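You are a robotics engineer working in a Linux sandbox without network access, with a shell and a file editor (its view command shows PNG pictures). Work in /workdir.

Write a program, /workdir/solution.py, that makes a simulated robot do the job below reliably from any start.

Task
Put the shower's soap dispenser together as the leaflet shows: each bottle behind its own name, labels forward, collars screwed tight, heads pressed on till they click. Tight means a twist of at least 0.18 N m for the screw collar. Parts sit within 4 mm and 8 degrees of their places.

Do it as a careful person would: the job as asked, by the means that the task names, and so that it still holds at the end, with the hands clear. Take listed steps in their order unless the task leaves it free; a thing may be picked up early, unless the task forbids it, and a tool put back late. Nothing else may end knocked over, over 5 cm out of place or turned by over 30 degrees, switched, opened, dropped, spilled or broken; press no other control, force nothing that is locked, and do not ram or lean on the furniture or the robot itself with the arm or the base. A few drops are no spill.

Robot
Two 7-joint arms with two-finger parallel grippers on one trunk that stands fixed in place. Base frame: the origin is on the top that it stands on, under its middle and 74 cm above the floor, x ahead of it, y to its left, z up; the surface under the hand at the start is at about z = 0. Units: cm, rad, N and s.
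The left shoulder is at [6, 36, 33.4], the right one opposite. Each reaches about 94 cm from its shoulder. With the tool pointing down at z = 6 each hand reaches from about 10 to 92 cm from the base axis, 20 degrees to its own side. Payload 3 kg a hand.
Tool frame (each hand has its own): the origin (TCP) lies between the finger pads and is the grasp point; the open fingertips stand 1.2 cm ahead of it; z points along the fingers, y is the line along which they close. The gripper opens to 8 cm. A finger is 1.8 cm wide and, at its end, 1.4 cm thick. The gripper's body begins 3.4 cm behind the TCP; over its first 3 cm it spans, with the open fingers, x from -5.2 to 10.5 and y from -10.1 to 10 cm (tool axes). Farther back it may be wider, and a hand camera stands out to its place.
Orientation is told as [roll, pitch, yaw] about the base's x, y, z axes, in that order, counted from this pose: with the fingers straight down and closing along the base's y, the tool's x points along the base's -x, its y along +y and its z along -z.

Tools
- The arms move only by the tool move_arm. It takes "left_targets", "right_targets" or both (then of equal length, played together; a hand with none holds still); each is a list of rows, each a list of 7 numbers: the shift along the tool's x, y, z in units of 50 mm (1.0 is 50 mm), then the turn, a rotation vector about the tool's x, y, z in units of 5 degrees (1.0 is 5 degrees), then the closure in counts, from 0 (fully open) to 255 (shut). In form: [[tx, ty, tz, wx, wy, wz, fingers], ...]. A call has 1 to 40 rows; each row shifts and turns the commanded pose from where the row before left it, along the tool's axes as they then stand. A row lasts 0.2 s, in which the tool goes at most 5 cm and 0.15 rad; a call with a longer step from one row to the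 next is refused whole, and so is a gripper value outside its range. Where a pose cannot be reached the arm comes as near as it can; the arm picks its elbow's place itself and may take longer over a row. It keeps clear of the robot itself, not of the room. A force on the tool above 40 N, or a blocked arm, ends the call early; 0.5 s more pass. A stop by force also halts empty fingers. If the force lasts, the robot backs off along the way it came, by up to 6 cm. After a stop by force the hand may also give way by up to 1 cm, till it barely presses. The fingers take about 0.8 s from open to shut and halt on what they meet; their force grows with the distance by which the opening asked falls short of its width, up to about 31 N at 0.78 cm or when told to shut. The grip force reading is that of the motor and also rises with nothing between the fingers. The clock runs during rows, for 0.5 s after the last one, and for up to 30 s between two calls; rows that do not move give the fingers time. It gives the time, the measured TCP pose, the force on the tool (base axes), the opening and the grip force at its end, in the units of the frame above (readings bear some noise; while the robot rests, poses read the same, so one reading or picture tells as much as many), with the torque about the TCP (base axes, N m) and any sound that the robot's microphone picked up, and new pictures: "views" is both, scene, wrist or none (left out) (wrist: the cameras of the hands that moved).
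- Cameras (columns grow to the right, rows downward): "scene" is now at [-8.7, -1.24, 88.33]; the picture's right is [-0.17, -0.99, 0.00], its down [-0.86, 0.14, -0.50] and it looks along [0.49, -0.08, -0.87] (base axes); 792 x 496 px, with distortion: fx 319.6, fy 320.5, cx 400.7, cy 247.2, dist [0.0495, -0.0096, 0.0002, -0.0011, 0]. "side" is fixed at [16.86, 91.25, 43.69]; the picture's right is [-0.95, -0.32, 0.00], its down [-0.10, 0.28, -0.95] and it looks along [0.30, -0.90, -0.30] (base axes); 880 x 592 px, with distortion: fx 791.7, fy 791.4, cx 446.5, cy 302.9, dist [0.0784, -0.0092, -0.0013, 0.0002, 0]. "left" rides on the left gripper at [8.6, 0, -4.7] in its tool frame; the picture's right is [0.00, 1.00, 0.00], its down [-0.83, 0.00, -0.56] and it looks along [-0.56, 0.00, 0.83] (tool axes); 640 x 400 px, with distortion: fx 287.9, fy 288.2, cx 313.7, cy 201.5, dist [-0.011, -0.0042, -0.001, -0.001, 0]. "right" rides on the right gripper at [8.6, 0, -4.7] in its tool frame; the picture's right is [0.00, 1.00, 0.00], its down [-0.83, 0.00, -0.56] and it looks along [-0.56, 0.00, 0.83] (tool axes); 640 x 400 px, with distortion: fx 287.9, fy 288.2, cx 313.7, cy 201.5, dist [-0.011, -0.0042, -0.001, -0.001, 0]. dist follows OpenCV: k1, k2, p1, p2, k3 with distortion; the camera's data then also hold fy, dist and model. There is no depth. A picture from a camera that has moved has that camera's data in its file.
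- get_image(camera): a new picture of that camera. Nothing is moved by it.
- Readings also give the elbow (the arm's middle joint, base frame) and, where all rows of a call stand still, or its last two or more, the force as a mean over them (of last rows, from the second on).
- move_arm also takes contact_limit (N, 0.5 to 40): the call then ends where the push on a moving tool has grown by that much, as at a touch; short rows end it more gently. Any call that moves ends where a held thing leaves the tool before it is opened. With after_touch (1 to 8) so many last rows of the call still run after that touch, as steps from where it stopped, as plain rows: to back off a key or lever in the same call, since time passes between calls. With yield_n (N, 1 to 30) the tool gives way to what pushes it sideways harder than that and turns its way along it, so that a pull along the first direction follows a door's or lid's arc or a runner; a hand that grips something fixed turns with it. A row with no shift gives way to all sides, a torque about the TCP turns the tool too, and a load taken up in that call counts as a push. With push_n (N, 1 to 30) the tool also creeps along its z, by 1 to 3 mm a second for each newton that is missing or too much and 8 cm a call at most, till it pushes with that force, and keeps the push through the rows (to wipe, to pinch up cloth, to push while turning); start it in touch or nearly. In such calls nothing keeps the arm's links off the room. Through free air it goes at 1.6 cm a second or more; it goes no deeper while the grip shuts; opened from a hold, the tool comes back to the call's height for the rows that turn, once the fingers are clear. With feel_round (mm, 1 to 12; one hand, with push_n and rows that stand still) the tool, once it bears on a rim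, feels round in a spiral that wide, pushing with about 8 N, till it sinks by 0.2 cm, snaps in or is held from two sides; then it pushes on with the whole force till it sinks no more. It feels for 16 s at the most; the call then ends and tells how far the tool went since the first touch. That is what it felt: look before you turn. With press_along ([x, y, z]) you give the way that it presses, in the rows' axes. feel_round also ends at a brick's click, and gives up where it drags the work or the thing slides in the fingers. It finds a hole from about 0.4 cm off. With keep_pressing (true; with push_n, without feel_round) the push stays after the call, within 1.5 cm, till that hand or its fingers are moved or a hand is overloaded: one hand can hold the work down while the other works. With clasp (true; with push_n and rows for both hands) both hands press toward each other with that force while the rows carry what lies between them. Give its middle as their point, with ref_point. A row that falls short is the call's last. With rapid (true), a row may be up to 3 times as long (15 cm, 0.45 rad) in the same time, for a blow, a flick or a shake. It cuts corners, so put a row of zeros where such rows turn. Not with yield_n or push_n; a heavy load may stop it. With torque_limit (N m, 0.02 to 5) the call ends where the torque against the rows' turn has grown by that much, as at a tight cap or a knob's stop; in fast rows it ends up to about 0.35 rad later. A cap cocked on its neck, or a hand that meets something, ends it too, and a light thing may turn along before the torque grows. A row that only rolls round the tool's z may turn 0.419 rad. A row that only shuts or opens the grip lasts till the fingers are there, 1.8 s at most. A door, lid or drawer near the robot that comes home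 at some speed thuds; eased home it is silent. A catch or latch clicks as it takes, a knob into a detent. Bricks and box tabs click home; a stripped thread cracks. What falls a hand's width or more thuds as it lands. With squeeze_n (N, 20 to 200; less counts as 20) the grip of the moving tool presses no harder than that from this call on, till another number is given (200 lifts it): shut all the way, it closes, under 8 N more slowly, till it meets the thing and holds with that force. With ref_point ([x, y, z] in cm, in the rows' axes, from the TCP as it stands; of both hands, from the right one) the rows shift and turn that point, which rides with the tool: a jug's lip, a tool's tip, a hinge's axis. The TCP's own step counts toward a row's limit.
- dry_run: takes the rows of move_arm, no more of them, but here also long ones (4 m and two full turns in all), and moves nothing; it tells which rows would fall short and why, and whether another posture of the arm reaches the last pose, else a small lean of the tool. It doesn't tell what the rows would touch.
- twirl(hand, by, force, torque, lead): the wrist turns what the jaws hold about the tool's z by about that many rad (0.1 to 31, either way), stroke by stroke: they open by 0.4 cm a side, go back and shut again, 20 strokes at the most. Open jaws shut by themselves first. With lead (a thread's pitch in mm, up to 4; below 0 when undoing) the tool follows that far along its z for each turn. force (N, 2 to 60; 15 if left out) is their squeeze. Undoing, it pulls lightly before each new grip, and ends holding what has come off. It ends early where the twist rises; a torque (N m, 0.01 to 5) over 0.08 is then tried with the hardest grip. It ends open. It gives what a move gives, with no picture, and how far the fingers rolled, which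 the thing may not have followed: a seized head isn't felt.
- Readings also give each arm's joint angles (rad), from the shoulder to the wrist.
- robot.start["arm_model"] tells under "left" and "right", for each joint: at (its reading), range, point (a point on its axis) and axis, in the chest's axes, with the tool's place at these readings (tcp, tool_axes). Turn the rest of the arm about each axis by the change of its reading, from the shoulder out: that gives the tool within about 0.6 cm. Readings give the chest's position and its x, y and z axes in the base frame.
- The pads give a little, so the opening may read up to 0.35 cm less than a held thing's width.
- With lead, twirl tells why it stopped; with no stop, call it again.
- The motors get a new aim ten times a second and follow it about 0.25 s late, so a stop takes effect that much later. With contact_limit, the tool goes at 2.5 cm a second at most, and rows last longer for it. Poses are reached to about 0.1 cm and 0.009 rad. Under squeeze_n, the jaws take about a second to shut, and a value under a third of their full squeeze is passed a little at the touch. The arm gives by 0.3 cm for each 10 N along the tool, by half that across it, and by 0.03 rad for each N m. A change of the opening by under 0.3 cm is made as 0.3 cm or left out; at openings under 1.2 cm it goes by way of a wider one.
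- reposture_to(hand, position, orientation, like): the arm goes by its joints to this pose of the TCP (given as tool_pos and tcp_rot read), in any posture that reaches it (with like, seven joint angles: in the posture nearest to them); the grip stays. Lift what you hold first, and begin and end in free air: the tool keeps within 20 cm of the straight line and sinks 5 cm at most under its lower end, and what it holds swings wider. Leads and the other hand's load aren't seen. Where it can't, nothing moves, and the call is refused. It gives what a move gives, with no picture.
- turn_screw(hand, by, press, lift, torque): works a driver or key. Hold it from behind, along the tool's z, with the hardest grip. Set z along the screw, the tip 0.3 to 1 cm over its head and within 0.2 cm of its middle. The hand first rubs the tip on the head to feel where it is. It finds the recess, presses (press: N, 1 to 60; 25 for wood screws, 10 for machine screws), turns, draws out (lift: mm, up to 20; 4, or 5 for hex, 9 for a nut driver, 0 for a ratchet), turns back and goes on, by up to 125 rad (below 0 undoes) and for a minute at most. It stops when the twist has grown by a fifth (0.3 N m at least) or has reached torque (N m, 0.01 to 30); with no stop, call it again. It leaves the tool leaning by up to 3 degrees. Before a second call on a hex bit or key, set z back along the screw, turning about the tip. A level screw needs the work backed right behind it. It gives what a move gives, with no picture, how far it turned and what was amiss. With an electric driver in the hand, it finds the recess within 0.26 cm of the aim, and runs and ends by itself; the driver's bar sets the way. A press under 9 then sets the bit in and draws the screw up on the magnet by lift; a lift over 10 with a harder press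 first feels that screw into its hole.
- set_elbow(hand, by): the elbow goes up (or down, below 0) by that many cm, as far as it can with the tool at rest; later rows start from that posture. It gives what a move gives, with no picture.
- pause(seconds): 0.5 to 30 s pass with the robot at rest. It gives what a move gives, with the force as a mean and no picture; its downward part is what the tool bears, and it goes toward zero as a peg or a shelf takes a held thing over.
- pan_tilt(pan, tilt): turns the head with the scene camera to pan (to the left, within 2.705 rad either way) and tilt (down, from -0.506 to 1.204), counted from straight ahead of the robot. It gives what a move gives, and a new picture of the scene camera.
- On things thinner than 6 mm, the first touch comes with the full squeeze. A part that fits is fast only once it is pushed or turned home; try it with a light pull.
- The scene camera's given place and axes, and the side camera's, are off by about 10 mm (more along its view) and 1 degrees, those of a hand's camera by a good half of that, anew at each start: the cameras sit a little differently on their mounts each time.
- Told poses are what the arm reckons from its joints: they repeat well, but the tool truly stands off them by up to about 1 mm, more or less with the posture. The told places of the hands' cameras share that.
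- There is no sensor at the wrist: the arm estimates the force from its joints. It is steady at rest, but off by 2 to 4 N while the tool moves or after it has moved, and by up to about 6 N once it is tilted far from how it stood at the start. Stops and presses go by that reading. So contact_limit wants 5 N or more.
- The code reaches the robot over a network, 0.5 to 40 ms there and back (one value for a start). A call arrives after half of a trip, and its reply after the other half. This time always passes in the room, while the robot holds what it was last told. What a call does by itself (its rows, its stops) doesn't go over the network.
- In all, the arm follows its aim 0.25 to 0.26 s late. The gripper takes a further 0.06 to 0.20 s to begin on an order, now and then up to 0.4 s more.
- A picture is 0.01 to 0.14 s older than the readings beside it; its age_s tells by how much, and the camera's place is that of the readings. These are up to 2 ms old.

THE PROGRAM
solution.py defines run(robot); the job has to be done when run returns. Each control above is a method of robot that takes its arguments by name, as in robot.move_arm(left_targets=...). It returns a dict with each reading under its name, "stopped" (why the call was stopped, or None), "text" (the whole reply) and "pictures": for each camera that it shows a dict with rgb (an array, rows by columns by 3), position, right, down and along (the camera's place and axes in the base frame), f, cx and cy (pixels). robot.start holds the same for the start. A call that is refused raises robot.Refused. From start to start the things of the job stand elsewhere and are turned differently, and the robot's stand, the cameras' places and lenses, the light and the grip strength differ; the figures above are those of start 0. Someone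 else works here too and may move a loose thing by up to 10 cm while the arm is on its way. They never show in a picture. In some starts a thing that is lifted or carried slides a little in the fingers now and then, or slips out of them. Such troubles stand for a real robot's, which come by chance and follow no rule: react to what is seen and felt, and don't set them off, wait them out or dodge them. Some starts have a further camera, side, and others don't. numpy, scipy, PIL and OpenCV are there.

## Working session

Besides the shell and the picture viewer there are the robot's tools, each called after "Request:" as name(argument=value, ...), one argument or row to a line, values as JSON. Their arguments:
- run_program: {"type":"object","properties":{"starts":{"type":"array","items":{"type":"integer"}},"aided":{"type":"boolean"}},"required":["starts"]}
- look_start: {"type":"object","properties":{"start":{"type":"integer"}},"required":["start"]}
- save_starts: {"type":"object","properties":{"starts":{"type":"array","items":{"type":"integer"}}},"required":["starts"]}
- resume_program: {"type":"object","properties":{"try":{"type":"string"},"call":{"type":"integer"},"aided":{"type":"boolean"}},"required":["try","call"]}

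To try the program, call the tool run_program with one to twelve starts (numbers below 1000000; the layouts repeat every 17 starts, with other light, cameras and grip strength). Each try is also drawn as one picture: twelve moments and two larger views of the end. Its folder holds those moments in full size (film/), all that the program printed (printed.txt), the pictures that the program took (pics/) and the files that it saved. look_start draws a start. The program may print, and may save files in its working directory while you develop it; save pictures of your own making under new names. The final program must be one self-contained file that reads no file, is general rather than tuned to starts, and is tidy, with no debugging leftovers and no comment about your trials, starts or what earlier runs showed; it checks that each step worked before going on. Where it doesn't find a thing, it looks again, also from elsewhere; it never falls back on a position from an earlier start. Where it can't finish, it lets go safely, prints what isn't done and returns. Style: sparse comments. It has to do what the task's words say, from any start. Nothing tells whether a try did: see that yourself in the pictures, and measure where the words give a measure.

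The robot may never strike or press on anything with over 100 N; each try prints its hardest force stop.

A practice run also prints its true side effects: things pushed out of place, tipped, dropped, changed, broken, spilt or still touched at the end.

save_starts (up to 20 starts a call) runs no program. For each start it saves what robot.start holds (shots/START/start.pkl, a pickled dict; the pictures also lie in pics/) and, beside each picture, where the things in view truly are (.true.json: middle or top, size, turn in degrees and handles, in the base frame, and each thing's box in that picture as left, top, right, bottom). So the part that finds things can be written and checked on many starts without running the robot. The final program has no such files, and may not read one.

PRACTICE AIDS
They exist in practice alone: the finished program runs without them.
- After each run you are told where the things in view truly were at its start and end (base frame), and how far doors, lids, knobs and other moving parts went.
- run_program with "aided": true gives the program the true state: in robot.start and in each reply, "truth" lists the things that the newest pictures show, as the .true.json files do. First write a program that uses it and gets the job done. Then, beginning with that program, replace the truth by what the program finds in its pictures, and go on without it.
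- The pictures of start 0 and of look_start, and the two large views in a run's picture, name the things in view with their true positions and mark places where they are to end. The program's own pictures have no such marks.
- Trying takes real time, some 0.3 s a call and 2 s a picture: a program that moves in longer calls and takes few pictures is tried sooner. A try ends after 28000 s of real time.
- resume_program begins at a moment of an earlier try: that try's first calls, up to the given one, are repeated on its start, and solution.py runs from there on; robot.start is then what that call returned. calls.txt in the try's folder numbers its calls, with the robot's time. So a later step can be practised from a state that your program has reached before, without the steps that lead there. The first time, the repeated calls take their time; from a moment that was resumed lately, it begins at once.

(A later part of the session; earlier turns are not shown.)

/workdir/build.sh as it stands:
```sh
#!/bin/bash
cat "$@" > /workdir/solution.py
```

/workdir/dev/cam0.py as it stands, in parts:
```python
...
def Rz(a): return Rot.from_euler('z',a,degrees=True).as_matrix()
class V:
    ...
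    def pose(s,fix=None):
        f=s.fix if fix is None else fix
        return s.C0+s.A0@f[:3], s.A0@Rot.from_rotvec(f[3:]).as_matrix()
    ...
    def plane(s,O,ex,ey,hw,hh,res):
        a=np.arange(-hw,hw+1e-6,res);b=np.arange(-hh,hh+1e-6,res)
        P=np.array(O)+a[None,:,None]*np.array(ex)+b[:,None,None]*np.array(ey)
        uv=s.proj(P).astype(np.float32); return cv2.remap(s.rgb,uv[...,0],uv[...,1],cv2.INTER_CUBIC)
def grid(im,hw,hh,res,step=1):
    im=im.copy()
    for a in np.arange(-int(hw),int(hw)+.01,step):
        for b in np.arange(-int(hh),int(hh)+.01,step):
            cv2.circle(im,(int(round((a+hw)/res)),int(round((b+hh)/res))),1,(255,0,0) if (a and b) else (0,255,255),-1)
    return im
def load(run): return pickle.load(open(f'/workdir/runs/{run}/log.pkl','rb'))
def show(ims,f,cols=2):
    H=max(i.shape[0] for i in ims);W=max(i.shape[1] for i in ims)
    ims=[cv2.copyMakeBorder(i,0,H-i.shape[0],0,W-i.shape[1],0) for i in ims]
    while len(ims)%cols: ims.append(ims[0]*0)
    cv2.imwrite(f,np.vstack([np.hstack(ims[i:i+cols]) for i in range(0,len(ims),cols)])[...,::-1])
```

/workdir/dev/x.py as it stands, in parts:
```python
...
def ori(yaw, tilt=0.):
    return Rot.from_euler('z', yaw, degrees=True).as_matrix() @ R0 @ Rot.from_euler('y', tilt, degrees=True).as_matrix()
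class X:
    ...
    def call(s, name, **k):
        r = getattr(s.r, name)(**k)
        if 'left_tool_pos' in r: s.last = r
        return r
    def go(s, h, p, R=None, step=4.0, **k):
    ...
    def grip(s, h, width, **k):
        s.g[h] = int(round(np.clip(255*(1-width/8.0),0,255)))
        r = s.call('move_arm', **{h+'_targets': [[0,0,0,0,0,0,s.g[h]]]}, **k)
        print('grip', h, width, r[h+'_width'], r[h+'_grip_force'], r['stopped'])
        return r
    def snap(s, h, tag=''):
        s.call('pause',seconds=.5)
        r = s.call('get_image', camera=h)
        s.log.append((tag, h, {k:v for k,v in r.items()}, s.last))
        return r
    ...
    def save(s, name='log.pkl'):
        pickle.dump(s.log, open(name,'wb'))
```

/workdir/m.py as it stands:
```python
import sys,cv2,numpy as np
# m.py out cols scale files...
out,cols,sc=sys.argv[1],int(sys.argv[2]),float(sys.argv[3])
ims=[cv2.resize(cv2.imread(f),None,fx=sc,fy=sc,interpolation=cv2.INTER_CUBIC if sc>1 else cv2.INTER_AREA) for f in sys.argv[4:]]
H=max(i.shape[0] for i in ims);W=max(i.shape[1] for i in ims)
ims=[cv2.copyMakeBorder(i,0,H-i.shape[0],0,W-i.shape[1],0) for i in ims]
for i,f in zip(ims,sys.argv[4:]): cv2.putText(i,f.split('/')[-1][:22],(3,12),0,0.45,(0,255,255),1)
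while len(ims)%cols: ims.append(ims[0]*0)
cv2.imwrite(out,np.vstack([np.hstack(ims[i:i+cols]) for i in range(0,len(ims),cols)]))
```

```bash
cd /workdir; head -75 runs/004_start0/printed.txt | cut -c1-900; ls runs/004_start0/pics/*png; python3 m.py v/a.png 2 1.25 $(ls runs/004_start0/pics/*_right.png | grep -v 000_ | head -7)
```

```text
go left [40 30 40] -> [40.18 30.   39.98] ang 0.11 F [-0.1, 0.1, -0.7] w 8.01 q [0.3, -0.679, -0.103, 2.522, -0.066, 1.297, 0.239] None
go right [ 40 -20  30] -> [ 39.96 -19.94  29.96] ang 0.11 F [-0.1, -0.7, 0.0] w 8.01 q [0.185, -0.51, 0.251, 2.651, 0.143, 0.991, 0.326] None
    [39.99, -19.98, 29.98] [0.0, 0.0, 0.0] [-0.1, -0.7, -0.1]
    [39.99, -19.98, 29.98] [0.0, 0.0, 0.0] [-0.1, -0.6, 0.0]
    [39.99, -19.98, 29.98] [0.0, 0.0, 0.0] [0.0, -0.6, 0.0]
go right [ 45 -25  25] -> [ 45.09 -24.97  24.98] ang 0.39 F [-0.9, -1.1, -0.4] w 8.01 q [0.283, -0.309, -0.007, 2.634, -0.002, 0.82, -0.773] None
    [45.08, -24.98, 24.99] [0.003, 0.001, 1.046] [-0.9, -1.1, -0.5]
    [45.08, -24.98, 24.99] [0.003, 0.001, 1.046] [-0.9, -1.1, -0.5]
    [45.08, -24.98, 24.99] [0.003, 0.001, 1.046] [-0.8, -1.1, -0.5]
go right [ 40 -20  30] -> [ 39.97 -20.05  30.01] ang 0.2 F [1.8, -0.7, -0.8] w 8.01 q [0.187, -0.511, 0.248, 2.653, 0.14, 0.99, 0.328] None
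    [39.99, -20.04, 30.0] [-0.002, -0.002, 0.002] [1.8, -0.6, -0.8]
    [39.99, -20.05, 30.0] [-0.002, -0.002, 0.002] [1.7, -0.6, -0.9]
    [39.99, -20.05, 30.0] [-0.002, -0.002, 0.002] [1.7, -0.5, -0.8]
go right [ 40.05 -20.    30.  ] -> [ 39.99 -20.05  30.  ] ang 0.2 F [1.7, -0.6, -0.8] w 8.01 q [0.187, -0.511, 0.246, 2.653, 0.14, 0.991, 0.325] None
    [39.99, -20.05, 30.0] [-0.002, -0.002, 0.002] [1.7, -0.6, -0.8]
    [39.99, -20.05, 30.0] [-0.002, -0.002, 0.002] [1.8, -0.6, -0.8]
    [39.99, -20.05, 30.0] [-0.002, -0.002, 0.002] [1.7, -0.6, -0.8]
go right [ 40.1 -20.   30. ] -> [ 40.12 -19.94  29.98] ang 0.2 F [1.2, -1.3, 0.3] w 8.01 q [0.187, -0.506, 0.246, 2.649, 0.14, 0.99, 0.325] None
    [40.11, -19.94, 29.99] [-0.002, -0.002, 0.002] [1.2, -1.4, 0.3]
    [40.11, -19.94, 29.98] [-0.002, -0.002, 0.002] [1.2, -1.4, 0.2]
    [40.11, -19.94, 29.98] [-0.002, -0.002, 0.002] [1.2, -1.3, 0.2]
go right [ 40.15 -20.    30.  ] -> [ 40.11 -19.94  29.98] ang 0.2 F [1.3, -1.3, 0.3] w 8.01 q [0.187, -0.506, 0.246, 2.649, 0.14, 0.99, 0.325] None
    [40.11, -19.94, 29.98] [-0.002, -0.002, 0.002] [1.2, -1.3, 0.3]
    [40.11, -19.94, 29.98] [-0.002, -0.002, 0.002] [1.3, -1.4, 0.3]
    [40.11, -19.94, 29.98] [-0.002, -0.002, 0.002] [1.2, -1.3, 0.2]
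go right [ 40.2 -20.   30. ] -> [ 40.21 -19.97  30.  ] ang 0.2 F [1.4, 0.0, 0.8] w 8.01 q [0.187, -0.503, 0.246, 2.646, 0.138, 0.988, 0.325] None
    [40.21, -19.97, 30.0] [-0.002, -0.002, 0.002] [1.5, 0.0, 0.7]
    [40.21, -19.97, 30.0] [-0.002, -0.002, 0.002] [1.4, 0.0, 0.7]
    [40.21, -19.97, 30.0] [-0.002, -0.002, 0.002] [1.5, 0.0, 0.8]
go right [ 40.2 -20.   30. ] -> [ 40.21 -19.97  30.  ] ang 0.25 F [1.4, 0.0, 0.8] w 8.01 q [0.187, -0.503, 0.246, 2.648, 0.138, 0.988, 0.325] None
    [40.21, -19.97, 30.0] [-0.002, -0.002, 0.002] [1.4, 0.0, 0.8]
    [40.21, -19.97, 30.0] [-0.002, -0.002, 0.002] [1.5, 0.0, 0.7]
    [40.21, -19.97, 30.0] [-0.002, -0.002, 0.002] [1.4, 0.0, 0.8]
go right [ 40.2 -20.   30. ] -> [ 40.21 -19.96  30.  ] ang 0.16 F [1.8, -0.5, 0.3] w 8.01 q [0.188, -0.503, 0.244, 2.648, 0.138, 0.988, 0.316] None
    [40.21, -19.97, 30.0] [-0.002, -0.002, 0.01] [1.8, -0.5, 0.4]
    [40.21, -19.97, 30.0] [-0.002, -0.002, 0.01] [1.8, -0.5, 0.4]
    [40.21, -19.97, 30.0] [-0.002, -0.002, 0.01] [1.8, -0.5, 0.3]
go right [ 40.2 -20.   30. ] -> [ 40.21 -19.97  30.  ] ang 0.37 F [1.8, -0.5, 0.3] w 8.01 q [0.188, -0.503, 0.244, 2.648, 0.138, 0.988, 0.316] None
    [40.21, -19.97, 30.0] [-0.002, -0.002, 0.01] [1.8, -0.5, 0.3]
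    [40.21, -19.97, 30.0] [-0.002, -0.002, 0.01] [1.8, -0.5, 0.4]
    [40.21, -19.97, 30.0] [-0.002, -0.002, 0.01] [1.9, -0.5, 0.4]
go right [ 40 -20  30] -> [ 39.99 -19.95  29.97] ang 0.2 F [1.6, -1.6, 0.7] w 8.01 q [0.188, -0.51, 0.248, 2.651, 0.141, 0.99, 0.326] None
    [40.0, -19.95, 29.97] [-0.002, -0.002, 0.002] [1.6, -1.6, 0.7]
    [40.0, -19.95, 29.97] [-0.002, -0.002, 0.002] [1.7, -1.6, 0.6]
    [40.0, -19.95, 29.97] [-0.002, -0.002, 0.002] [1.7, -1.7, 0.7]
time_s: 48.4
left_tool_pos: [40.17, 30.0, 39.98]
left_tcp_rot: [0.0, 0.0, 0.002]
left_contact_force: [-0.1, 0.2, -0.7]
left_mean force: [-0.08, 0.23, -0.72]
left_torque: [-0.04, -0.1, 0.11]
left_width: 8.01
left_grip_force: 0.0
left_joint angles: [0.3, -0.679, -0.103, 2.522, -0.066, 1.297, 0.239]
left_elbow: [-6.6, 40.79, 63.09]
right_tool_pos: [40.0, -19.95, 29.97]
right_tcp_rot: [-0.002, -0.002, 0.002]
right_contact_force: [1.7, -1.7, 0.7]
right_mean force: [1.7, -1.62, 0.69]
right_torque: [0.19, 0.27, -0.12]
right_width: 8.01
right_grip_force: 0.0
right_joint angles: [0.188, -0.508, 0.248, 2.651, 0.141, 0.99, 0.326]
right_elbow: [-2.61, -35.59, 64.9]
chest position: [0.01, -0.01, 33.4]
chest axes: [[1.0, 0.0, 0.0], [0.0, 1.0, 0.0], [0.0, 0.0, 1.0]]
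head pan, tilt: [-0.168, 1.049]
{'stopped': None, 'text': "right hand would fall short: row 2, 3 (row 2: the arm would meet the robot's body; short by 6.3 cm and 0.0 rad; no clear posture reaches the last pose from here)", 'right hand would fall short': "row 2, 3 (row 2: the arm would meet the robot's body; short by 6.3 cm and 0.0 rad; no clear posture reaches the last pose from here)", 'pictures': {}}
{'stopped': None, 'text': 'every row is in reach', 'every row is in reach': '', 'pictures': {}}
go right [ 45 -20  30] -> [ 45.11 -20.04  30.04] ang 0.2 F [-0.9, -0.3, -0.8] w 8.01 q [0.145, -0.349, 0.236, 2.519, 0.096, 0.967, 0.311] None
go right [ 50.51 -30.24  20.58] -> [ 50.5  -30.18  20.63] ang 0.23 F [0.2, -2.7, 0.0] w 8.01 q [-0.38, -0.187, 0.483, 2.759, -0.576, 0.187, 1.012] None
go right [ 45 -25  30] -> [ 44.97 -24.97  29.98] ang 0.35 F [1.7, -0.3, 0.0] w 8.01 q [0.126, -0.4, 0.145, 2.571, 0.073, 0.969, 0.213] None
go right [ 53.58 -31.36  20.87] -> [ 53.56 -31.31  20.87] ang 0.31 F [-0.4, 0.2, 0.0] w 8.01 q [0.291, 0.094, -0.23, 2.257, 0.147, 1.044, -2.824] None
go right [ 45 -20  30] -> [ 45.05 -20.06  30.01] ang 0.25 F [-0.8, -2.6, 0.7] w 8.01 q [0.309, -0.342, 0.077, 2.522, 0.028, 0.963, -1.028] None
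go right [ 51.97 -32.72  22.37] -> [ 52.   -32.75  22.35] ang 0.31 F [-1.0, -0.3, -0.1] w 8.01 q [0.208, -0.119, -0.173, 2.534, 0.227, 0.672, -1.365] None
runs/004_start0/pics/000_left.png
runs/004_start0/pics/000_right.png
runs/004_start0/pics/000_scene.png
runs/004_start0/pics/000_side.png
runs/004_start0/pics/060_right.png
runs/004_start0/pics/065_right.png
runs/004_start0/pics/070_right.png
runs/004_start0/pics/075_right.png
runs/004_start0/pics/078_right.png
runs/004_start0/pics/082_right.png
runs/004_start0/pics/089_right.png
runs/004_start0/pics/097_left.png
runs/004_start0/pics/100_left.png
runs/004_start0/pics/105_left.png
runs/004_start0/pics/111_left.png
```

View /workdir/v/a.png

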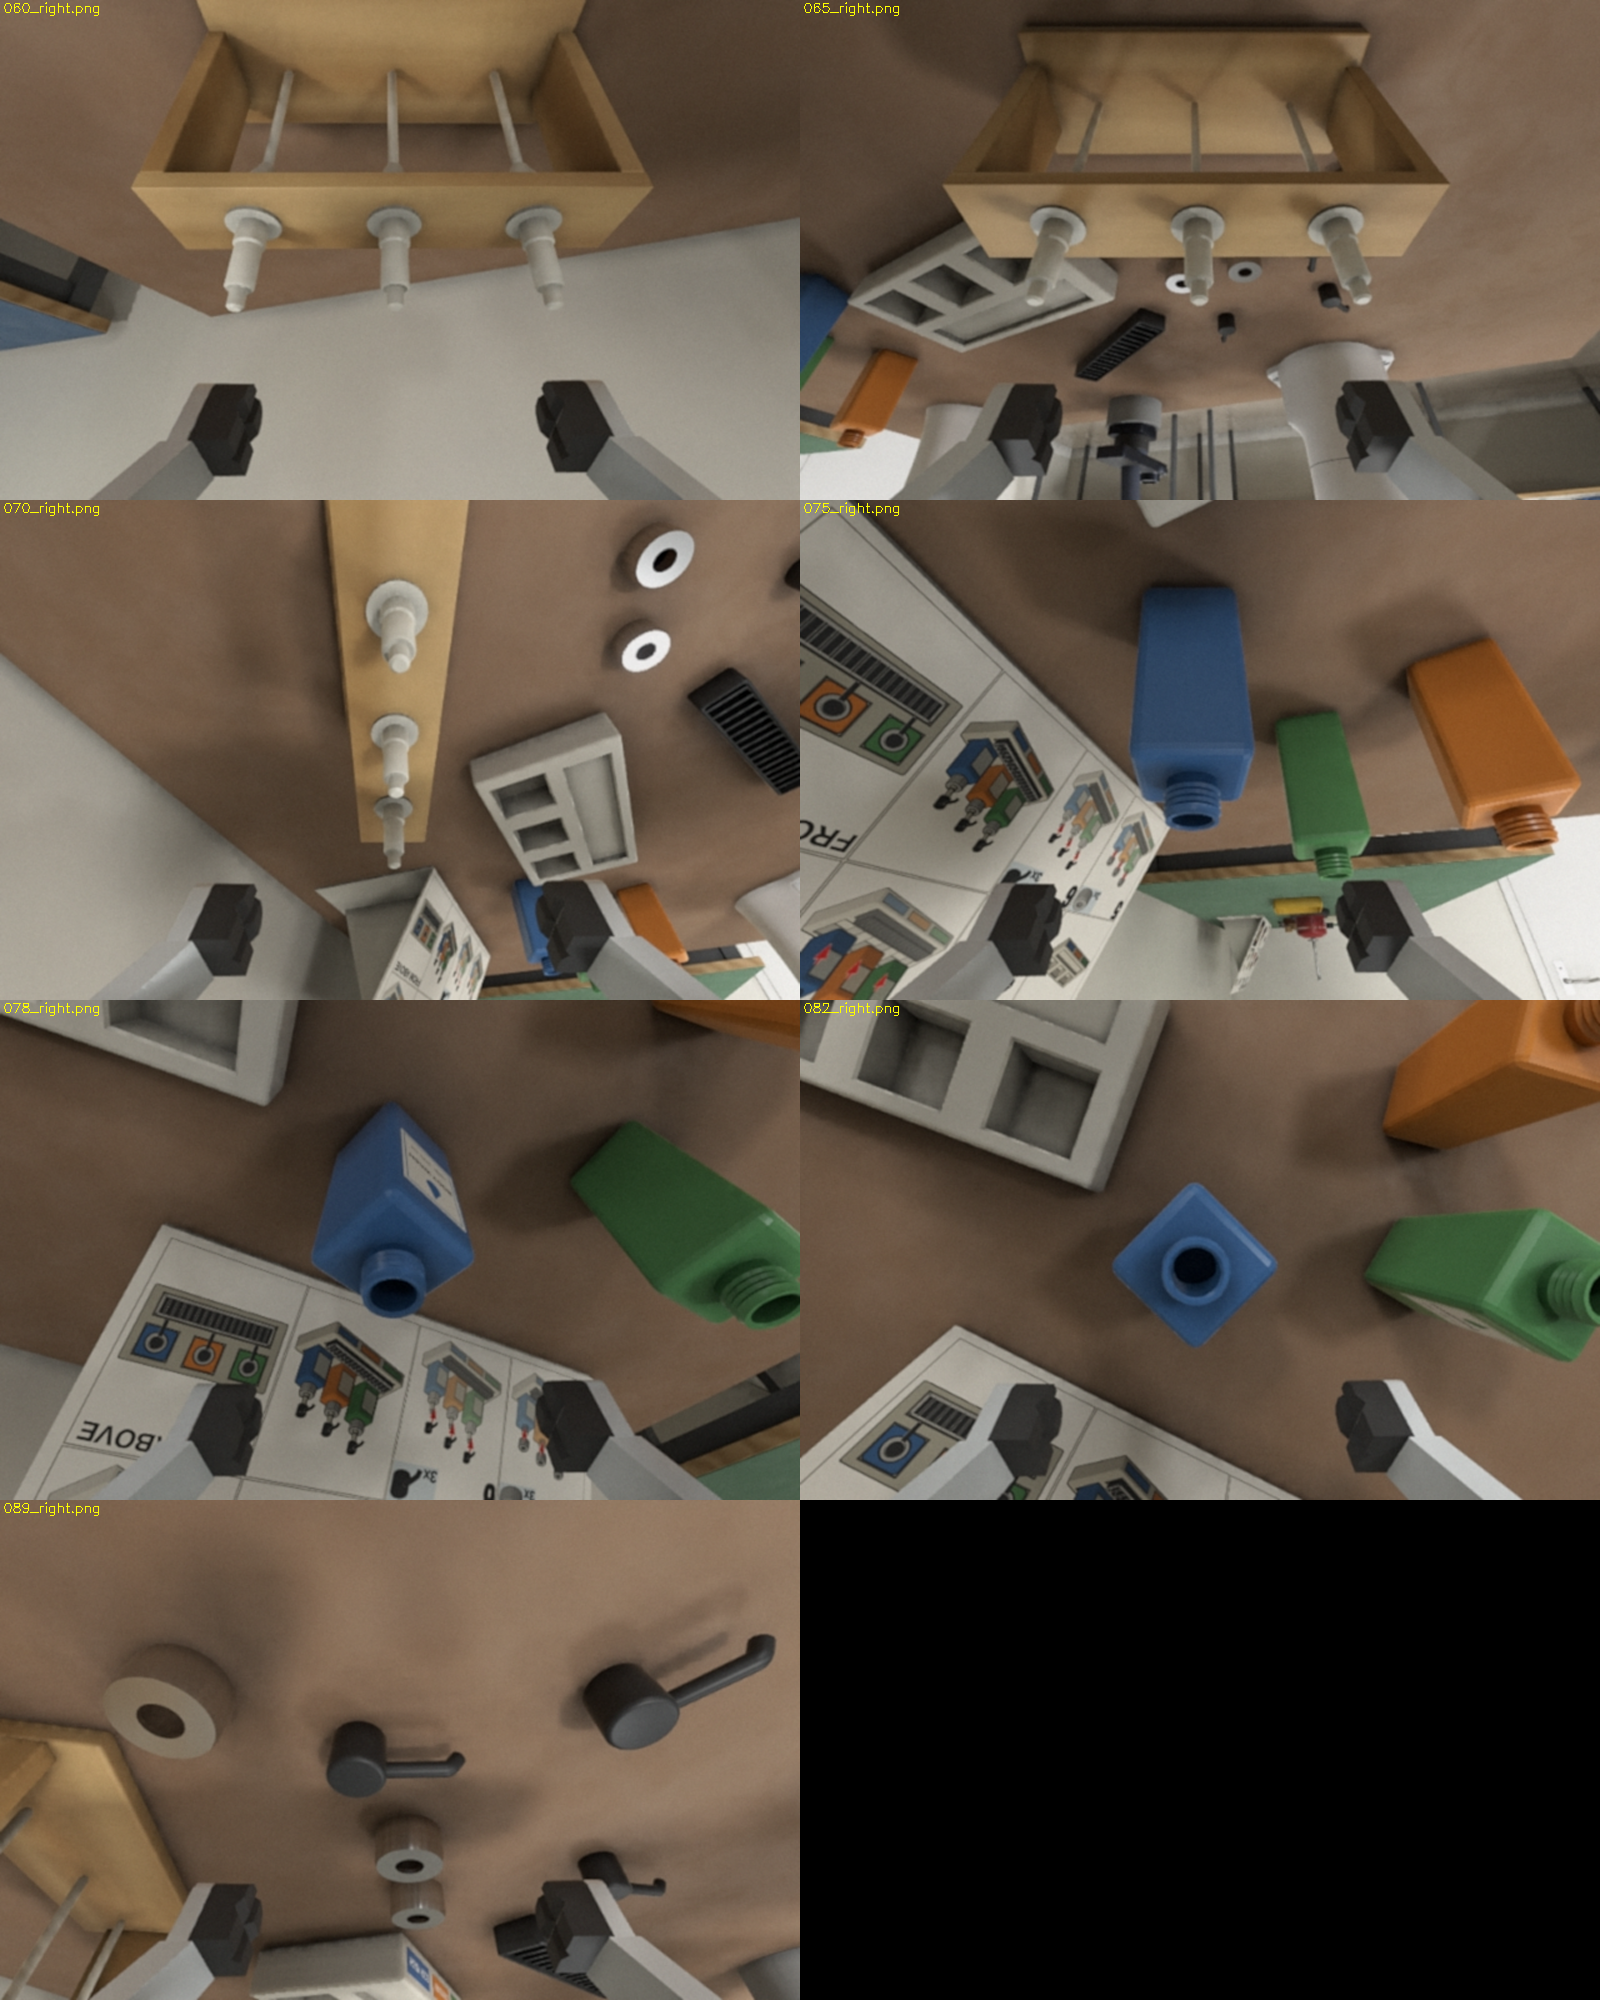

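```bash
cd /workdir; cat > dev/t2.py <<'EOF'
from cam0 import *
fix=np.load('dev/fix0.npy')
L=load('004_start0');L0=load('003_start0')
vs=[V(r['pictures'][h],fix) for t,h,r,l in L]
v0=[V(r['pictures'][h],fix) for t,h,r,l in L0]
def vert(v,O,hw,hh,res):
    d=np.array(O)-v.pose()[0];d[2]=0;d/=np.linalg.norm(d);ex=np.cross(d,[0,0,1])
    return grid(v.plane(O,ex,[0,0,-1],hw,hh,res),hw,hh,res,.5)
def hor(v,O,yaw,hw,hh,res):
    R=Rz(yaw);return grid(v.plane(O,R[:,0],-R[:,1],hw,hh,res),hw,hh,res,.5)
r=1/80
ims=[vert(vs[0],[52.6,-31,14],2,3,r),vert(vs[1],[52.6,-31,14],2,3,r),vert(vs[0],[52.6,-31,8],2,3,r),vert(vs[0],[52.6,-31,3],2,3,r),vert(vs[3],[46.9,15.7,10],3,3,r)[:,80:-80]]
show(ims,'v/a.png',5)
r=1/60
ims=[hor(vs[5],[46.9,15.7,12.2],-105,3,3,r),hor(vs[5],[46.9,15.7,10],-105,3,3,r),hor(v0[10],[41.5,-40.3,1.9],0,3,3,r),hor(v0[9],[35.1,-29.9,1.9],0,3,3,r),
hor(v0[10],[34.6,-36.5,2.1],-100,3,3,r),hor(v0[10],[25.3,-38.2,2.1],-62,3,3,r),grid(vs[6].plane([34.6,-36.5,1],Rz(-100)[:,1],[0,0,-1],3,3,r),3,3,r,.5),grid(vs[4].plane(np.array([46.9,15.7,6])-2.5*Rz(-105)[:,1],Rz(-105)[:,0],[0,0,-1],6,6,2*r),6,6,2*r,1)]
show(ims,'v/b.png',4)
EOF
python3 dev/t2.py
```

```text
(no output)
```

View /workdir/v/a.png

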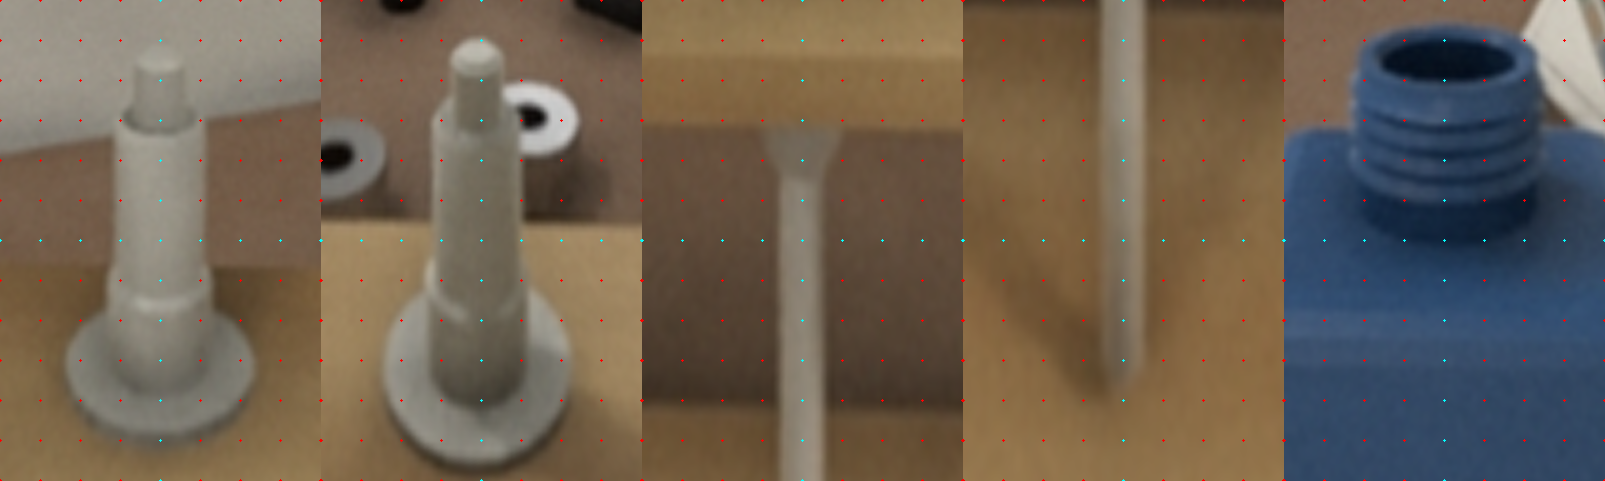

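View /workdir/v/b.png

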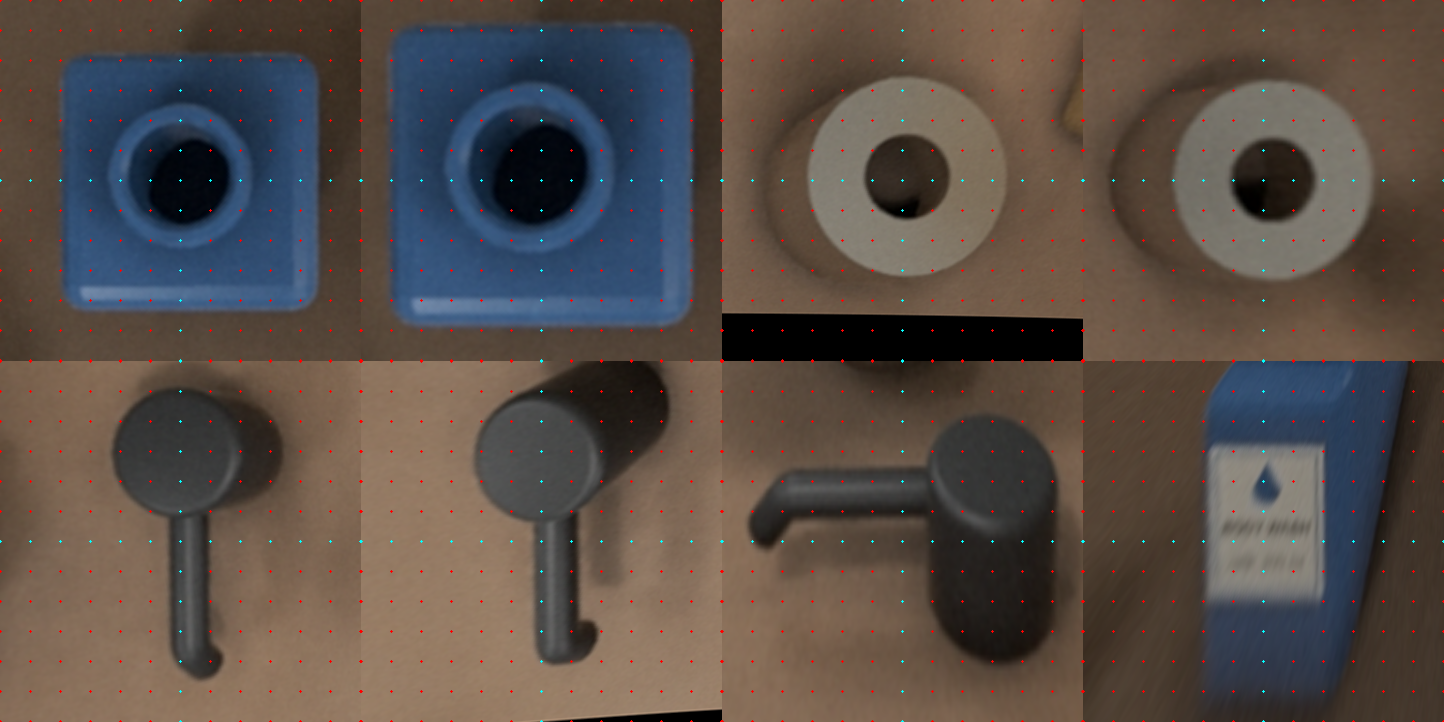

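```bash
cd /workdir; cat >> dev/x.py <<'EOF'
def Rz(a): return Rot.from_euler('z',a,degrees=True).as_matrix()
def truth(x,name=None,cam='scene'):
    r=x.call('get_image',camera=cam)
    T=[t for t in r['truth'] if name is None or name in t['name']]
    return T
def tell(x,name,cam='scene'):
    for t in truth(x,name,cam): print('   TRUE',t['name'],t['centre'],t['yaw'],t['tilt'],t['foot_top_z'])
def touch(x,h,dz,lim=6,**k):
    p,R=x.cmd[h]
    return x.go(h,p+[0,0,-dz],R,step=.3,contact_limit=lim,**k)
EOF
cat > dev/e1.py <<'EOF'
def run(robot):
    x = X(robot)
    C=np.array([41.98,-4.31,0]);cy=-80.94
    cad=lambda a,b,z: C+Rz(cy)@[a,b,z]
    x.go('left', [40,30,40])
    h='right'
    x.go(h,[40,-20,25],ori(60)); x.go(h,[23.5,-9.1,12],ori(124)); x.grip(h,6); x.snap(h)
    x.go(h,[23.5,-9.1,2.1]); x.grip(h,0); x.go(h,[23.5,-9.1,12]); x.snap(h)
    x.go(h,cad(0,-3.42,8),ori(cy+180)); x.snap(h); x.go(h,cad(0,-3.42,6.2)); touch(x,h,3); x.snap(h); x.grip(h,5.5); x.go(h,cad(0,-3.42,20)); tell(x,'tray'); x.snap(h)
    x.go(h,[40,-35,35],ori(0))
    h='left'
    for p,yaw,i in [([46.9,15.7],-105,1),([40.4,29],90,-1),([30.8,24.3],-74,0)]:
        if i==0:
            x.go(h,[40,35,40],ori(0)); h='right'; x.go(h,[40,-10,30],ori(60)); yaw+=180; cy2=cy+180
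        else: cy2=cy
        x.grip(h,8)
        x.go(h,[*p,25],ori(yaw/2));x.go(h,[*p,19],ori(yaw)); x.snap(h); x.go(h,[*p,9.6]); x.grip(h,0); x.go(h,[*p,24]); x.snap(h)
        x.go(h,cad(7.8*i,2.8,24),ori((yaw+cy2)/2));x.go(h,cad(7.8*i,2.8,15),ori(cy2)); x.snap(h); x.go(h,cad(7.8*i,2.8,13.8)); touch(x,h,5); x.grip(h,7); x.go(h,cad(7.8*i,2.8,24)); tell(x,'bottle')
    h='right'
    for p,i in [([54.7,-25.4],-1),([52.6,-31],0),([50.5,-36.6],1)]:
        x.grip(h,3)
        x.go(h,[*p,24],ori(70)); x.snap(h); x.go(h,[*p,14.6]); x.grip(h,0); x.go(h,[*p,27.5]); x.snap(h)
        x.go(h,cad(7.8*i,2.8,27.5),ori(cy+180)); x.snap(h); x.go(h,cad(7.8*i,2.8,20),step=1,contact_limit=8); touch(x,h,6); x.grip(h,3); x.go(h,cad(7.8*i,2.8,24)); tell(x,'dip')
    x.snap(h)
    x.save()
EOF
./build.sh dev/x.py dev/e1.py
```

```text
(no output)
```

Request:
run_program(
  starts=[0],
  aided=true,
)

```text
start 0: the program ran to its end; ended at 174 s after 136 calls; force stops 0; side effects: none; picture: runs/005_start0/film.png
truly, at the start (base frame, cm): dispenser caddy middle [42.0, -4.3, 1.8], turned -81.0 degrees; drip tray middle [23.5, -9.1, 1.1], turned -56.0 degrees; green dispenser bottle middle [40.4, 29.0, 6.1], turned 90.0 degrees; dip pump middle [54.7, -25.4, 8.8], turned -110.0 degrees; orange dispenser bottle middle [30.8, 24.3, 6.1], turned -74.0 degrees; dip pump middle [52.6, -31.0, 8.8], turned -110.0 degrees; blue dispenser bottle middle [46.9, 15.7, 6.1], turned -105.0 degrees; dip pump middle [50.5, -36.6, 8.8], turned -110.0 degrees; screw collar middle [35.5, -23.5, 1.0], turned 98.0 degrees; pump head middle [23.3, -24.6, 1.1], turned -113.0 degrees; screw collar middle [35.1, -29.9, 1.0], turned 73.0 degrees; pump head middle [34.6, -36.5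, 1.1], turned -100.0 degrees; screw collar middle [41.5, -40.3, 1.0], turned 88.0 degrees; pump head middle [25.3, -38.2, 1.1], turned -62.0 degrees; pump stand middle [52.6, -31.0, 6.1], turned -110.0 degrees; leaflet middle [68.0, 25.6, 13.3], turned -88.0 degrees
truly, at the end (base frame, cm): dispenser caddy middle [42.0, -4.3, 1.8], turned -81.0 degrees; drip tray middle [38.6, -4.8, 3.9], turned -81.0 degrees; green dispenser bottle middle [43.5, 3.8, 7.1], turned -81.0 degrees; dip pump middle [43.5, 3.8, 9.8], turned -81.0 degrees; orange dispenser bottle middle [44.7, -3.9, 7.1], turned -81.0 degrees; dip pump middle [44.7, -3.9, 9.8], turned -81.0 degrees; blue dispenser bottle middle [46.0, -11.6, 7.1], turned -81.0 degrees; dip pump middle [46.0, -11.6, 9.8], turned -81.0 degrees; screw collar middle [35.5, -23.5, 1.0], turned 98.0 degrees; pump head middle [23.3, -24.6, 1.1], turned -113.0 degrees; screw collar middle [35.1, -29.9, 1.0], turned 73.0 degrees; pump head middle [34.6, -36.5, 1.1], turned -100.0 degrees; screw collar middle [41.5, -40.3, 1.0], turned 88.0 degrees; pump head middle [25.3, -38.2, 1.1], turned -62.0 degrees; pump stand middle [52.6, -31.0, 6.1], turned -110.0 degrees; leaflet middle [68.0, 25.6, 13.3], turned -88.0 degrees
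 27.59] ang 0.42 F [-0.2, -0.2, -0.1] w 1.08 q [-0.126, -0.166, 0.23, 2.409, 0.042, 0.899, -1.147] None
go right [44.75 -3.87 27.5 ] -> [44.67 -3.83 27.53] ang 0.17 F [-0.2, -2.5, 0.2] w 1.08 q [0.18, -0.073, 0.511, 2.3, 0.042, 0.906, -1.066] None
go right [44.75 -3.87 20.  ] -> [44.71 -3.9  19.97] ang 0.17 F [0.4, -0.5, 0.1] w 1.08 q [0.183, 0.072, 0.508, 2.368, -0.058, 0.712, -0.995] None
go right [44.75 -3.87 14.  ] -> [44.71 -3.93 15.69] ang 0.17 F [-0.6, -0.4, 1.8] w 1.08 q [0.138, 0.18, 0.543, 2.384, -0.166, 0.609, -0.918] stopped in row 17 (right hand): the force on the tool changed by as much as was asked; the commanded pose now lies on the row's line, as far along as the tool got
grip right 3 3.01 0.0 None
go right [44.75 -3.87 24.  ] -> [44.8  -3.82 23.97] ang 0.0 F [1.0, -1.8, 0.7] w 3.01 q [0.117, -0.007, 0.574, 2.334, 0.002, 0.813, -1.037] None
   TRUE dip pump [43.5, 3.8, 9.8] -81.0 0 [2.4, 17.2]
   TRUE dip pump [44.7, -3.9, 9.8] -81.0 0 [2.4, 17.2]
   TRUE dip pump [50.5, -36.6, 8.8] -110.0 0 [1.4, 16.2]
grip right 3 3.01 0.0 None
go right [ 50.5 -36.6  24. ] -> [ 50.6  -36.5   24.01] ang 0.46 F [-1.1, -0.5, 0.9] w 3.01 q [-0.185, -0.171, 0.175, 2.519, 0.04, 0.798, -1.267] None
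go right [ 50.5 -36.6  14.6] -> [ 50.55 -36.6   14.62] ang 0.46 F [-0.2, -0.7, 0.6] w 3.01 q [-0.187, 0.045, 0.171, 2.576, -0.016, 0.527, -1.227] None
grip right 0 1.12 31.0 None
go right [ 50.5 -36.6  27.5] -> [ 50.57 -36.56  27.57] ang 0.46 F [2.3, -0.6, -0.1] w 1.12 q [-0.173, -0.232, 0.157, 2.478, 0.045, 0.899, -1.274] None
go right [ 45.97 -11.57  27.5 ] -> [ 45.99 -11.46  27.48] ang 0.58 F [2.2, -0.7, -0.6] w 1.12 q [0.08, -0.176, 0.464, 2.405, 0.098, 0.904, -1.258] None
go right [ 45.97 -11.57  20.  ] -> [ 45.99 -11.49  19.97] ang 0.49 F [1.7, 0.1, 0.9] w 1.12 q [0.077, -0.026, 0.475, 2.478, 0.019, 0.693, -1.196] None
go right [ 45.97 -11.57  14.  ] -> [ 45.96 -11.53  15.59] ang 0.49 F [0.5, -1.1, 1.9] w 1.12 q [0.079, 0.084, 0.464, 2.498, -0.07, 0.576, -1.133] stopped in row 16 (right hand): the force on the tool changed by as much as was asked; the commanded pose now lies on the row's line, as far along as the tool got
grip right 3 3.01 0.1 None
go right [ 45.97 -11.57  24.  ] -> [ 45.91 -11.56  24.02] ang 0.13 F [0.3, -0.1, -0.3] w 3.01 q [0.086, -0.117, 0.464, 2.449, 0.073, 0.806, -1.237] None
   TRUE dip pump [43.5, 3.8, 9.8] -81.0 0 [2.4, 17.2]
   TRUE dip pump [44.7, -3.9, 9.8] -81.0 0 [2.4, 17.2]
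   TRUE dip pump [46.0, -11.6, 9.8] -81.0 0 [2.4, 17.2]
```

```bash
cd /workdir; grep -E "stopped|grip . *.* 0 |TRUE drip|short" runs/005_start0/printed.txt | cut -c1-170; tail -2 runs/005_start0/calls.txt; F=($(ls runs/005_start0/pics/*_{right,left}.png | grep -v 000_ | sort)); echo ${#F[@]}; python3 m.py v/a.png 3 0.8 ${F[0]} ${F[1]} ${F[2]} ${F[4]} ${F[5]} ${F[6]} ${F[10]} ${F[13]} ${F[14]} ${F[15]} ${F[19]} ${F[23]}
```

```text
grip right 0 3.74 31.1 None
go right [38.6  -4.85  3.2 ] -> [38.59 -4.9   4.98] ang 0.17 F [-0.8, -2.6, 2.0] w 3.74 q [0.599, 0.339, 0.133, 2.536, -0.169, 0.274, -0.845] stopped in row 6 (right hand
   TRUE drip tray [38.6, -4.8, 3.9] -81.0 0 [2.8, 4.9]
grip left 0 5.0 31.1 None
go left [ 45.97 -11.57   8.8 ] -> [ 46.02 -11.54  10.53] ang 0.41 F [-0.1, 1.3, 1.7] w 5.0 q [0.867, 0.536, 0.003, 1.941, 0.0, 0.67, -0.546] stopped in row 14 (left hand)
grip left 0 5.0 31.0 None
go left [43.52  3.83  8.8 ] -> [43.48  3.84 10.42] ang 0.57 F [-0.1, 0.8, 1.5] w 5.0 q [0.649, 0.258, 0.056, 2.424, -0.038, 0.452, -0.668] stopped in row 13 (left hand): 
grip right 0 5.0 30.6 None
go right [44.75 -3.87  8.8 ] -> [44.71 -3.96 10.37] ang 0.17 F [-1.3, -1.3, 1.9] w 5.0 q [0.208, 0.314, 0.452, 2.382, -0.288, 0.496, -0.831] stopped in row 13 (right hand
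grip right 0 1.08 31.0 None
go right [43.52  3.83 14.  ] -> [43.54  3.84 15.7 ] ang 0.37 F [-0.9, -1.2, 0.9] w 1.08 q [0.25, 0.304, 0.562, 2.227, -0.262, 0.665, -0.731] stopped in row 16 (right hand
grip right 0 1.08 30.9 None
go right [44.75 -3.87 14.  ] -> [44.71 -3.93 15.69] ang 0.17 F [-0.6, -0.4, 1.8] w 1.08 q [0.138, 0.18, 0.543, 2.384, -0.166, 0.609, -0.918] stopped in row 17 (right hand
grip right 0 1.12 31.0 None
go right [ 45.97 -11.57  14.  ] -> [ 45.96 -11.53  15.59] ang 0.49 F [0.5, -1.1, 1.9] w 1.12 q [0.079, 0.084, 0.464, 2.498, -0.07, 0.576, -1.133] stopped in row 16 (right
135 174.2 s pause
136 174.2 s get_image
24
```

View /workdir/v/a.png

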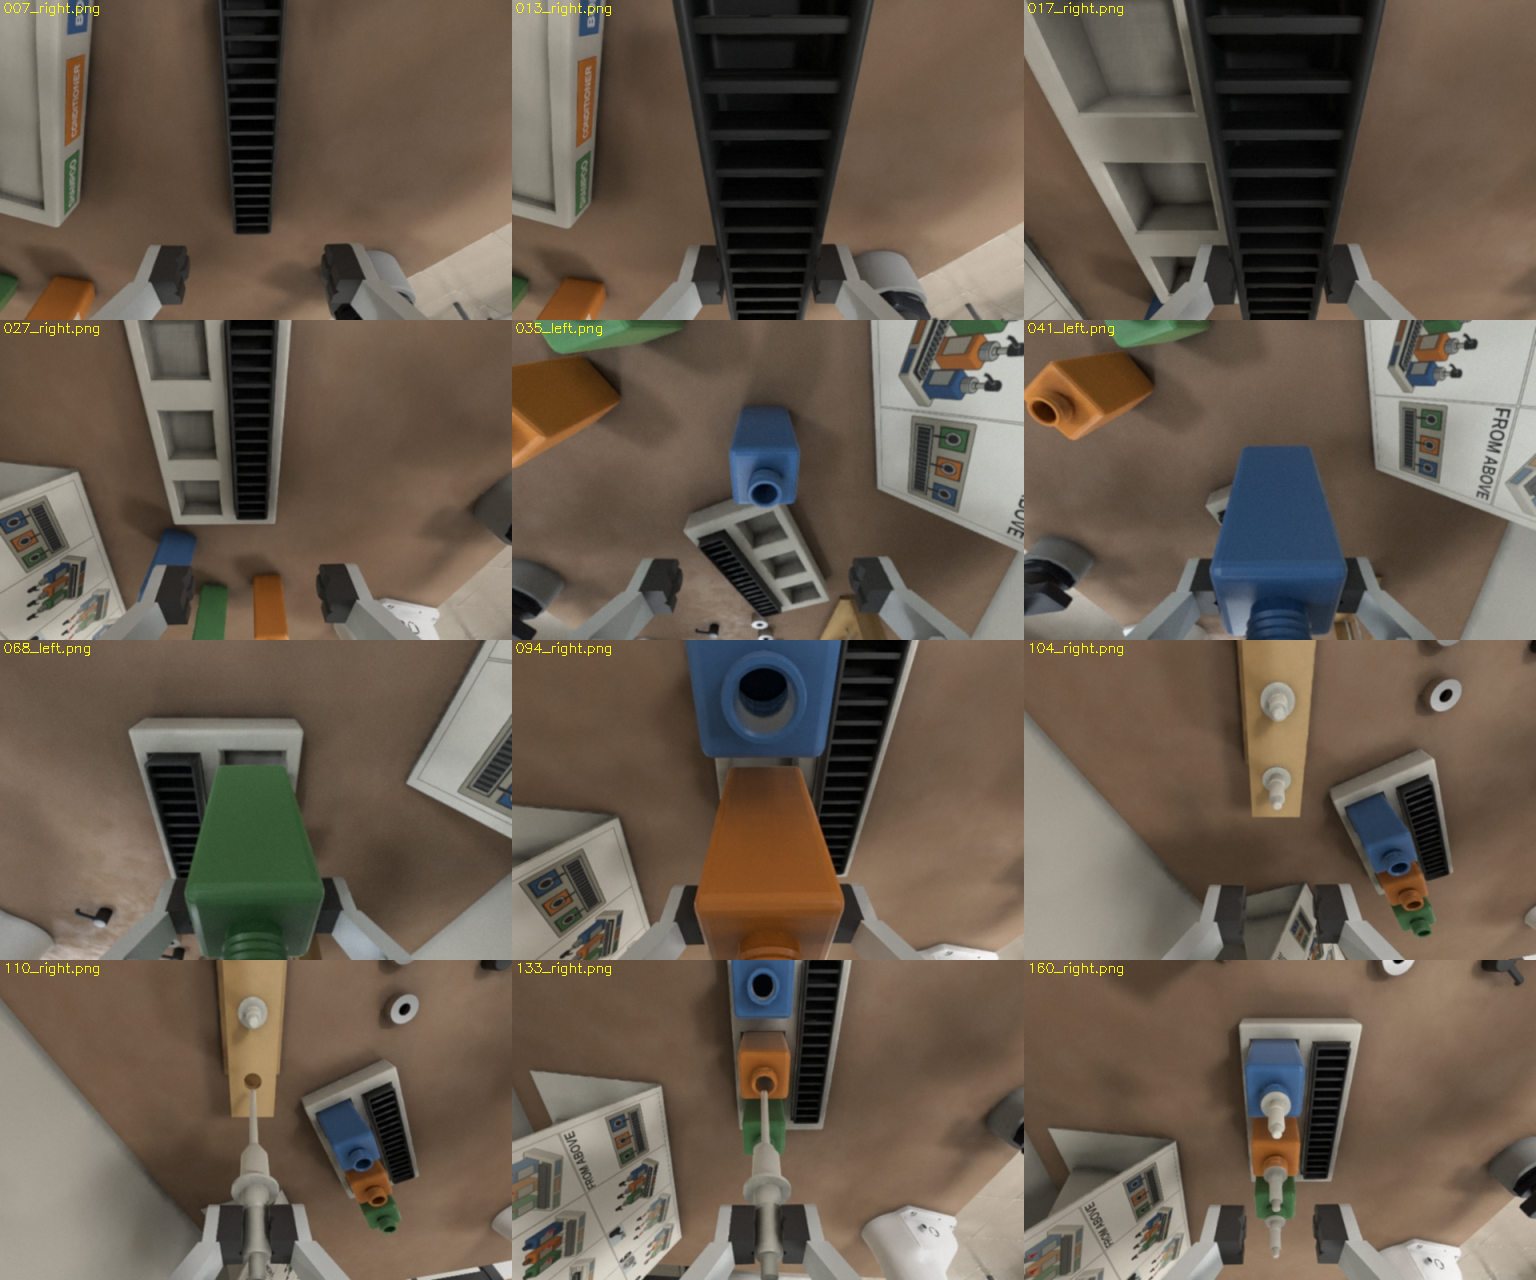

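```bash
cd /workdir; cat > dev/e1.py <<'EOF'
def run(robot):
    x = X(robot)
    C=np.array([41.98,-4.31,0]);cy=-80.94
    cad=lambda a,b,z: C+Rz(cy)@[a,b,z]
    h='right'
    def rep(r):
        print('   >>',r['stopped'],{k:v for k,v in r.items() if k not in robot.start or k in (h+'_tool_pos',h+'_tcp_rot',h+'_width',h+'_torque',h+'_contact_force')})
    for p,i in [([35.55,-23.5],-1)]:
        x.grip(h,5)
        x.go(h,[*p,24],ori(0)); x.go(h,[*p,2.3]); x.grip(h,0); x.go(h,[*p,22]); x.snap(h)
        x.go(h,cad(7.8*i,2.8,22),ori(cy+90)); x.go(h,cad(7.8*i,2.8,20)); x.snap(h); r=touch(x,h,7); rep(r); tell(x,'collar'); x.snap(h)
        for k in range(3):
            r=x.call('twirl',hand=h,by=6.0,lead=3,torque=0.25,force=20); rep(r); tell(x,''); x.snap(h)
            x.call('get_image',camera='side')
    x.save()
EOF
sed -i 's/def tell(x,name,cam=.scene.):/def tell(x,name,cam="scene"):/; s/for t in truth(x,name,cam): print/for t in [t for t in truth(x,name,cam) if t["centre"][2]>3 and t["centre"][1]>-20 and "leaf" not in t["name"] or "caddy" in t["name"]]: print/' dev/x.py
./build.sh dev/x.py dev/e1.py
```

```text
(no output)
```

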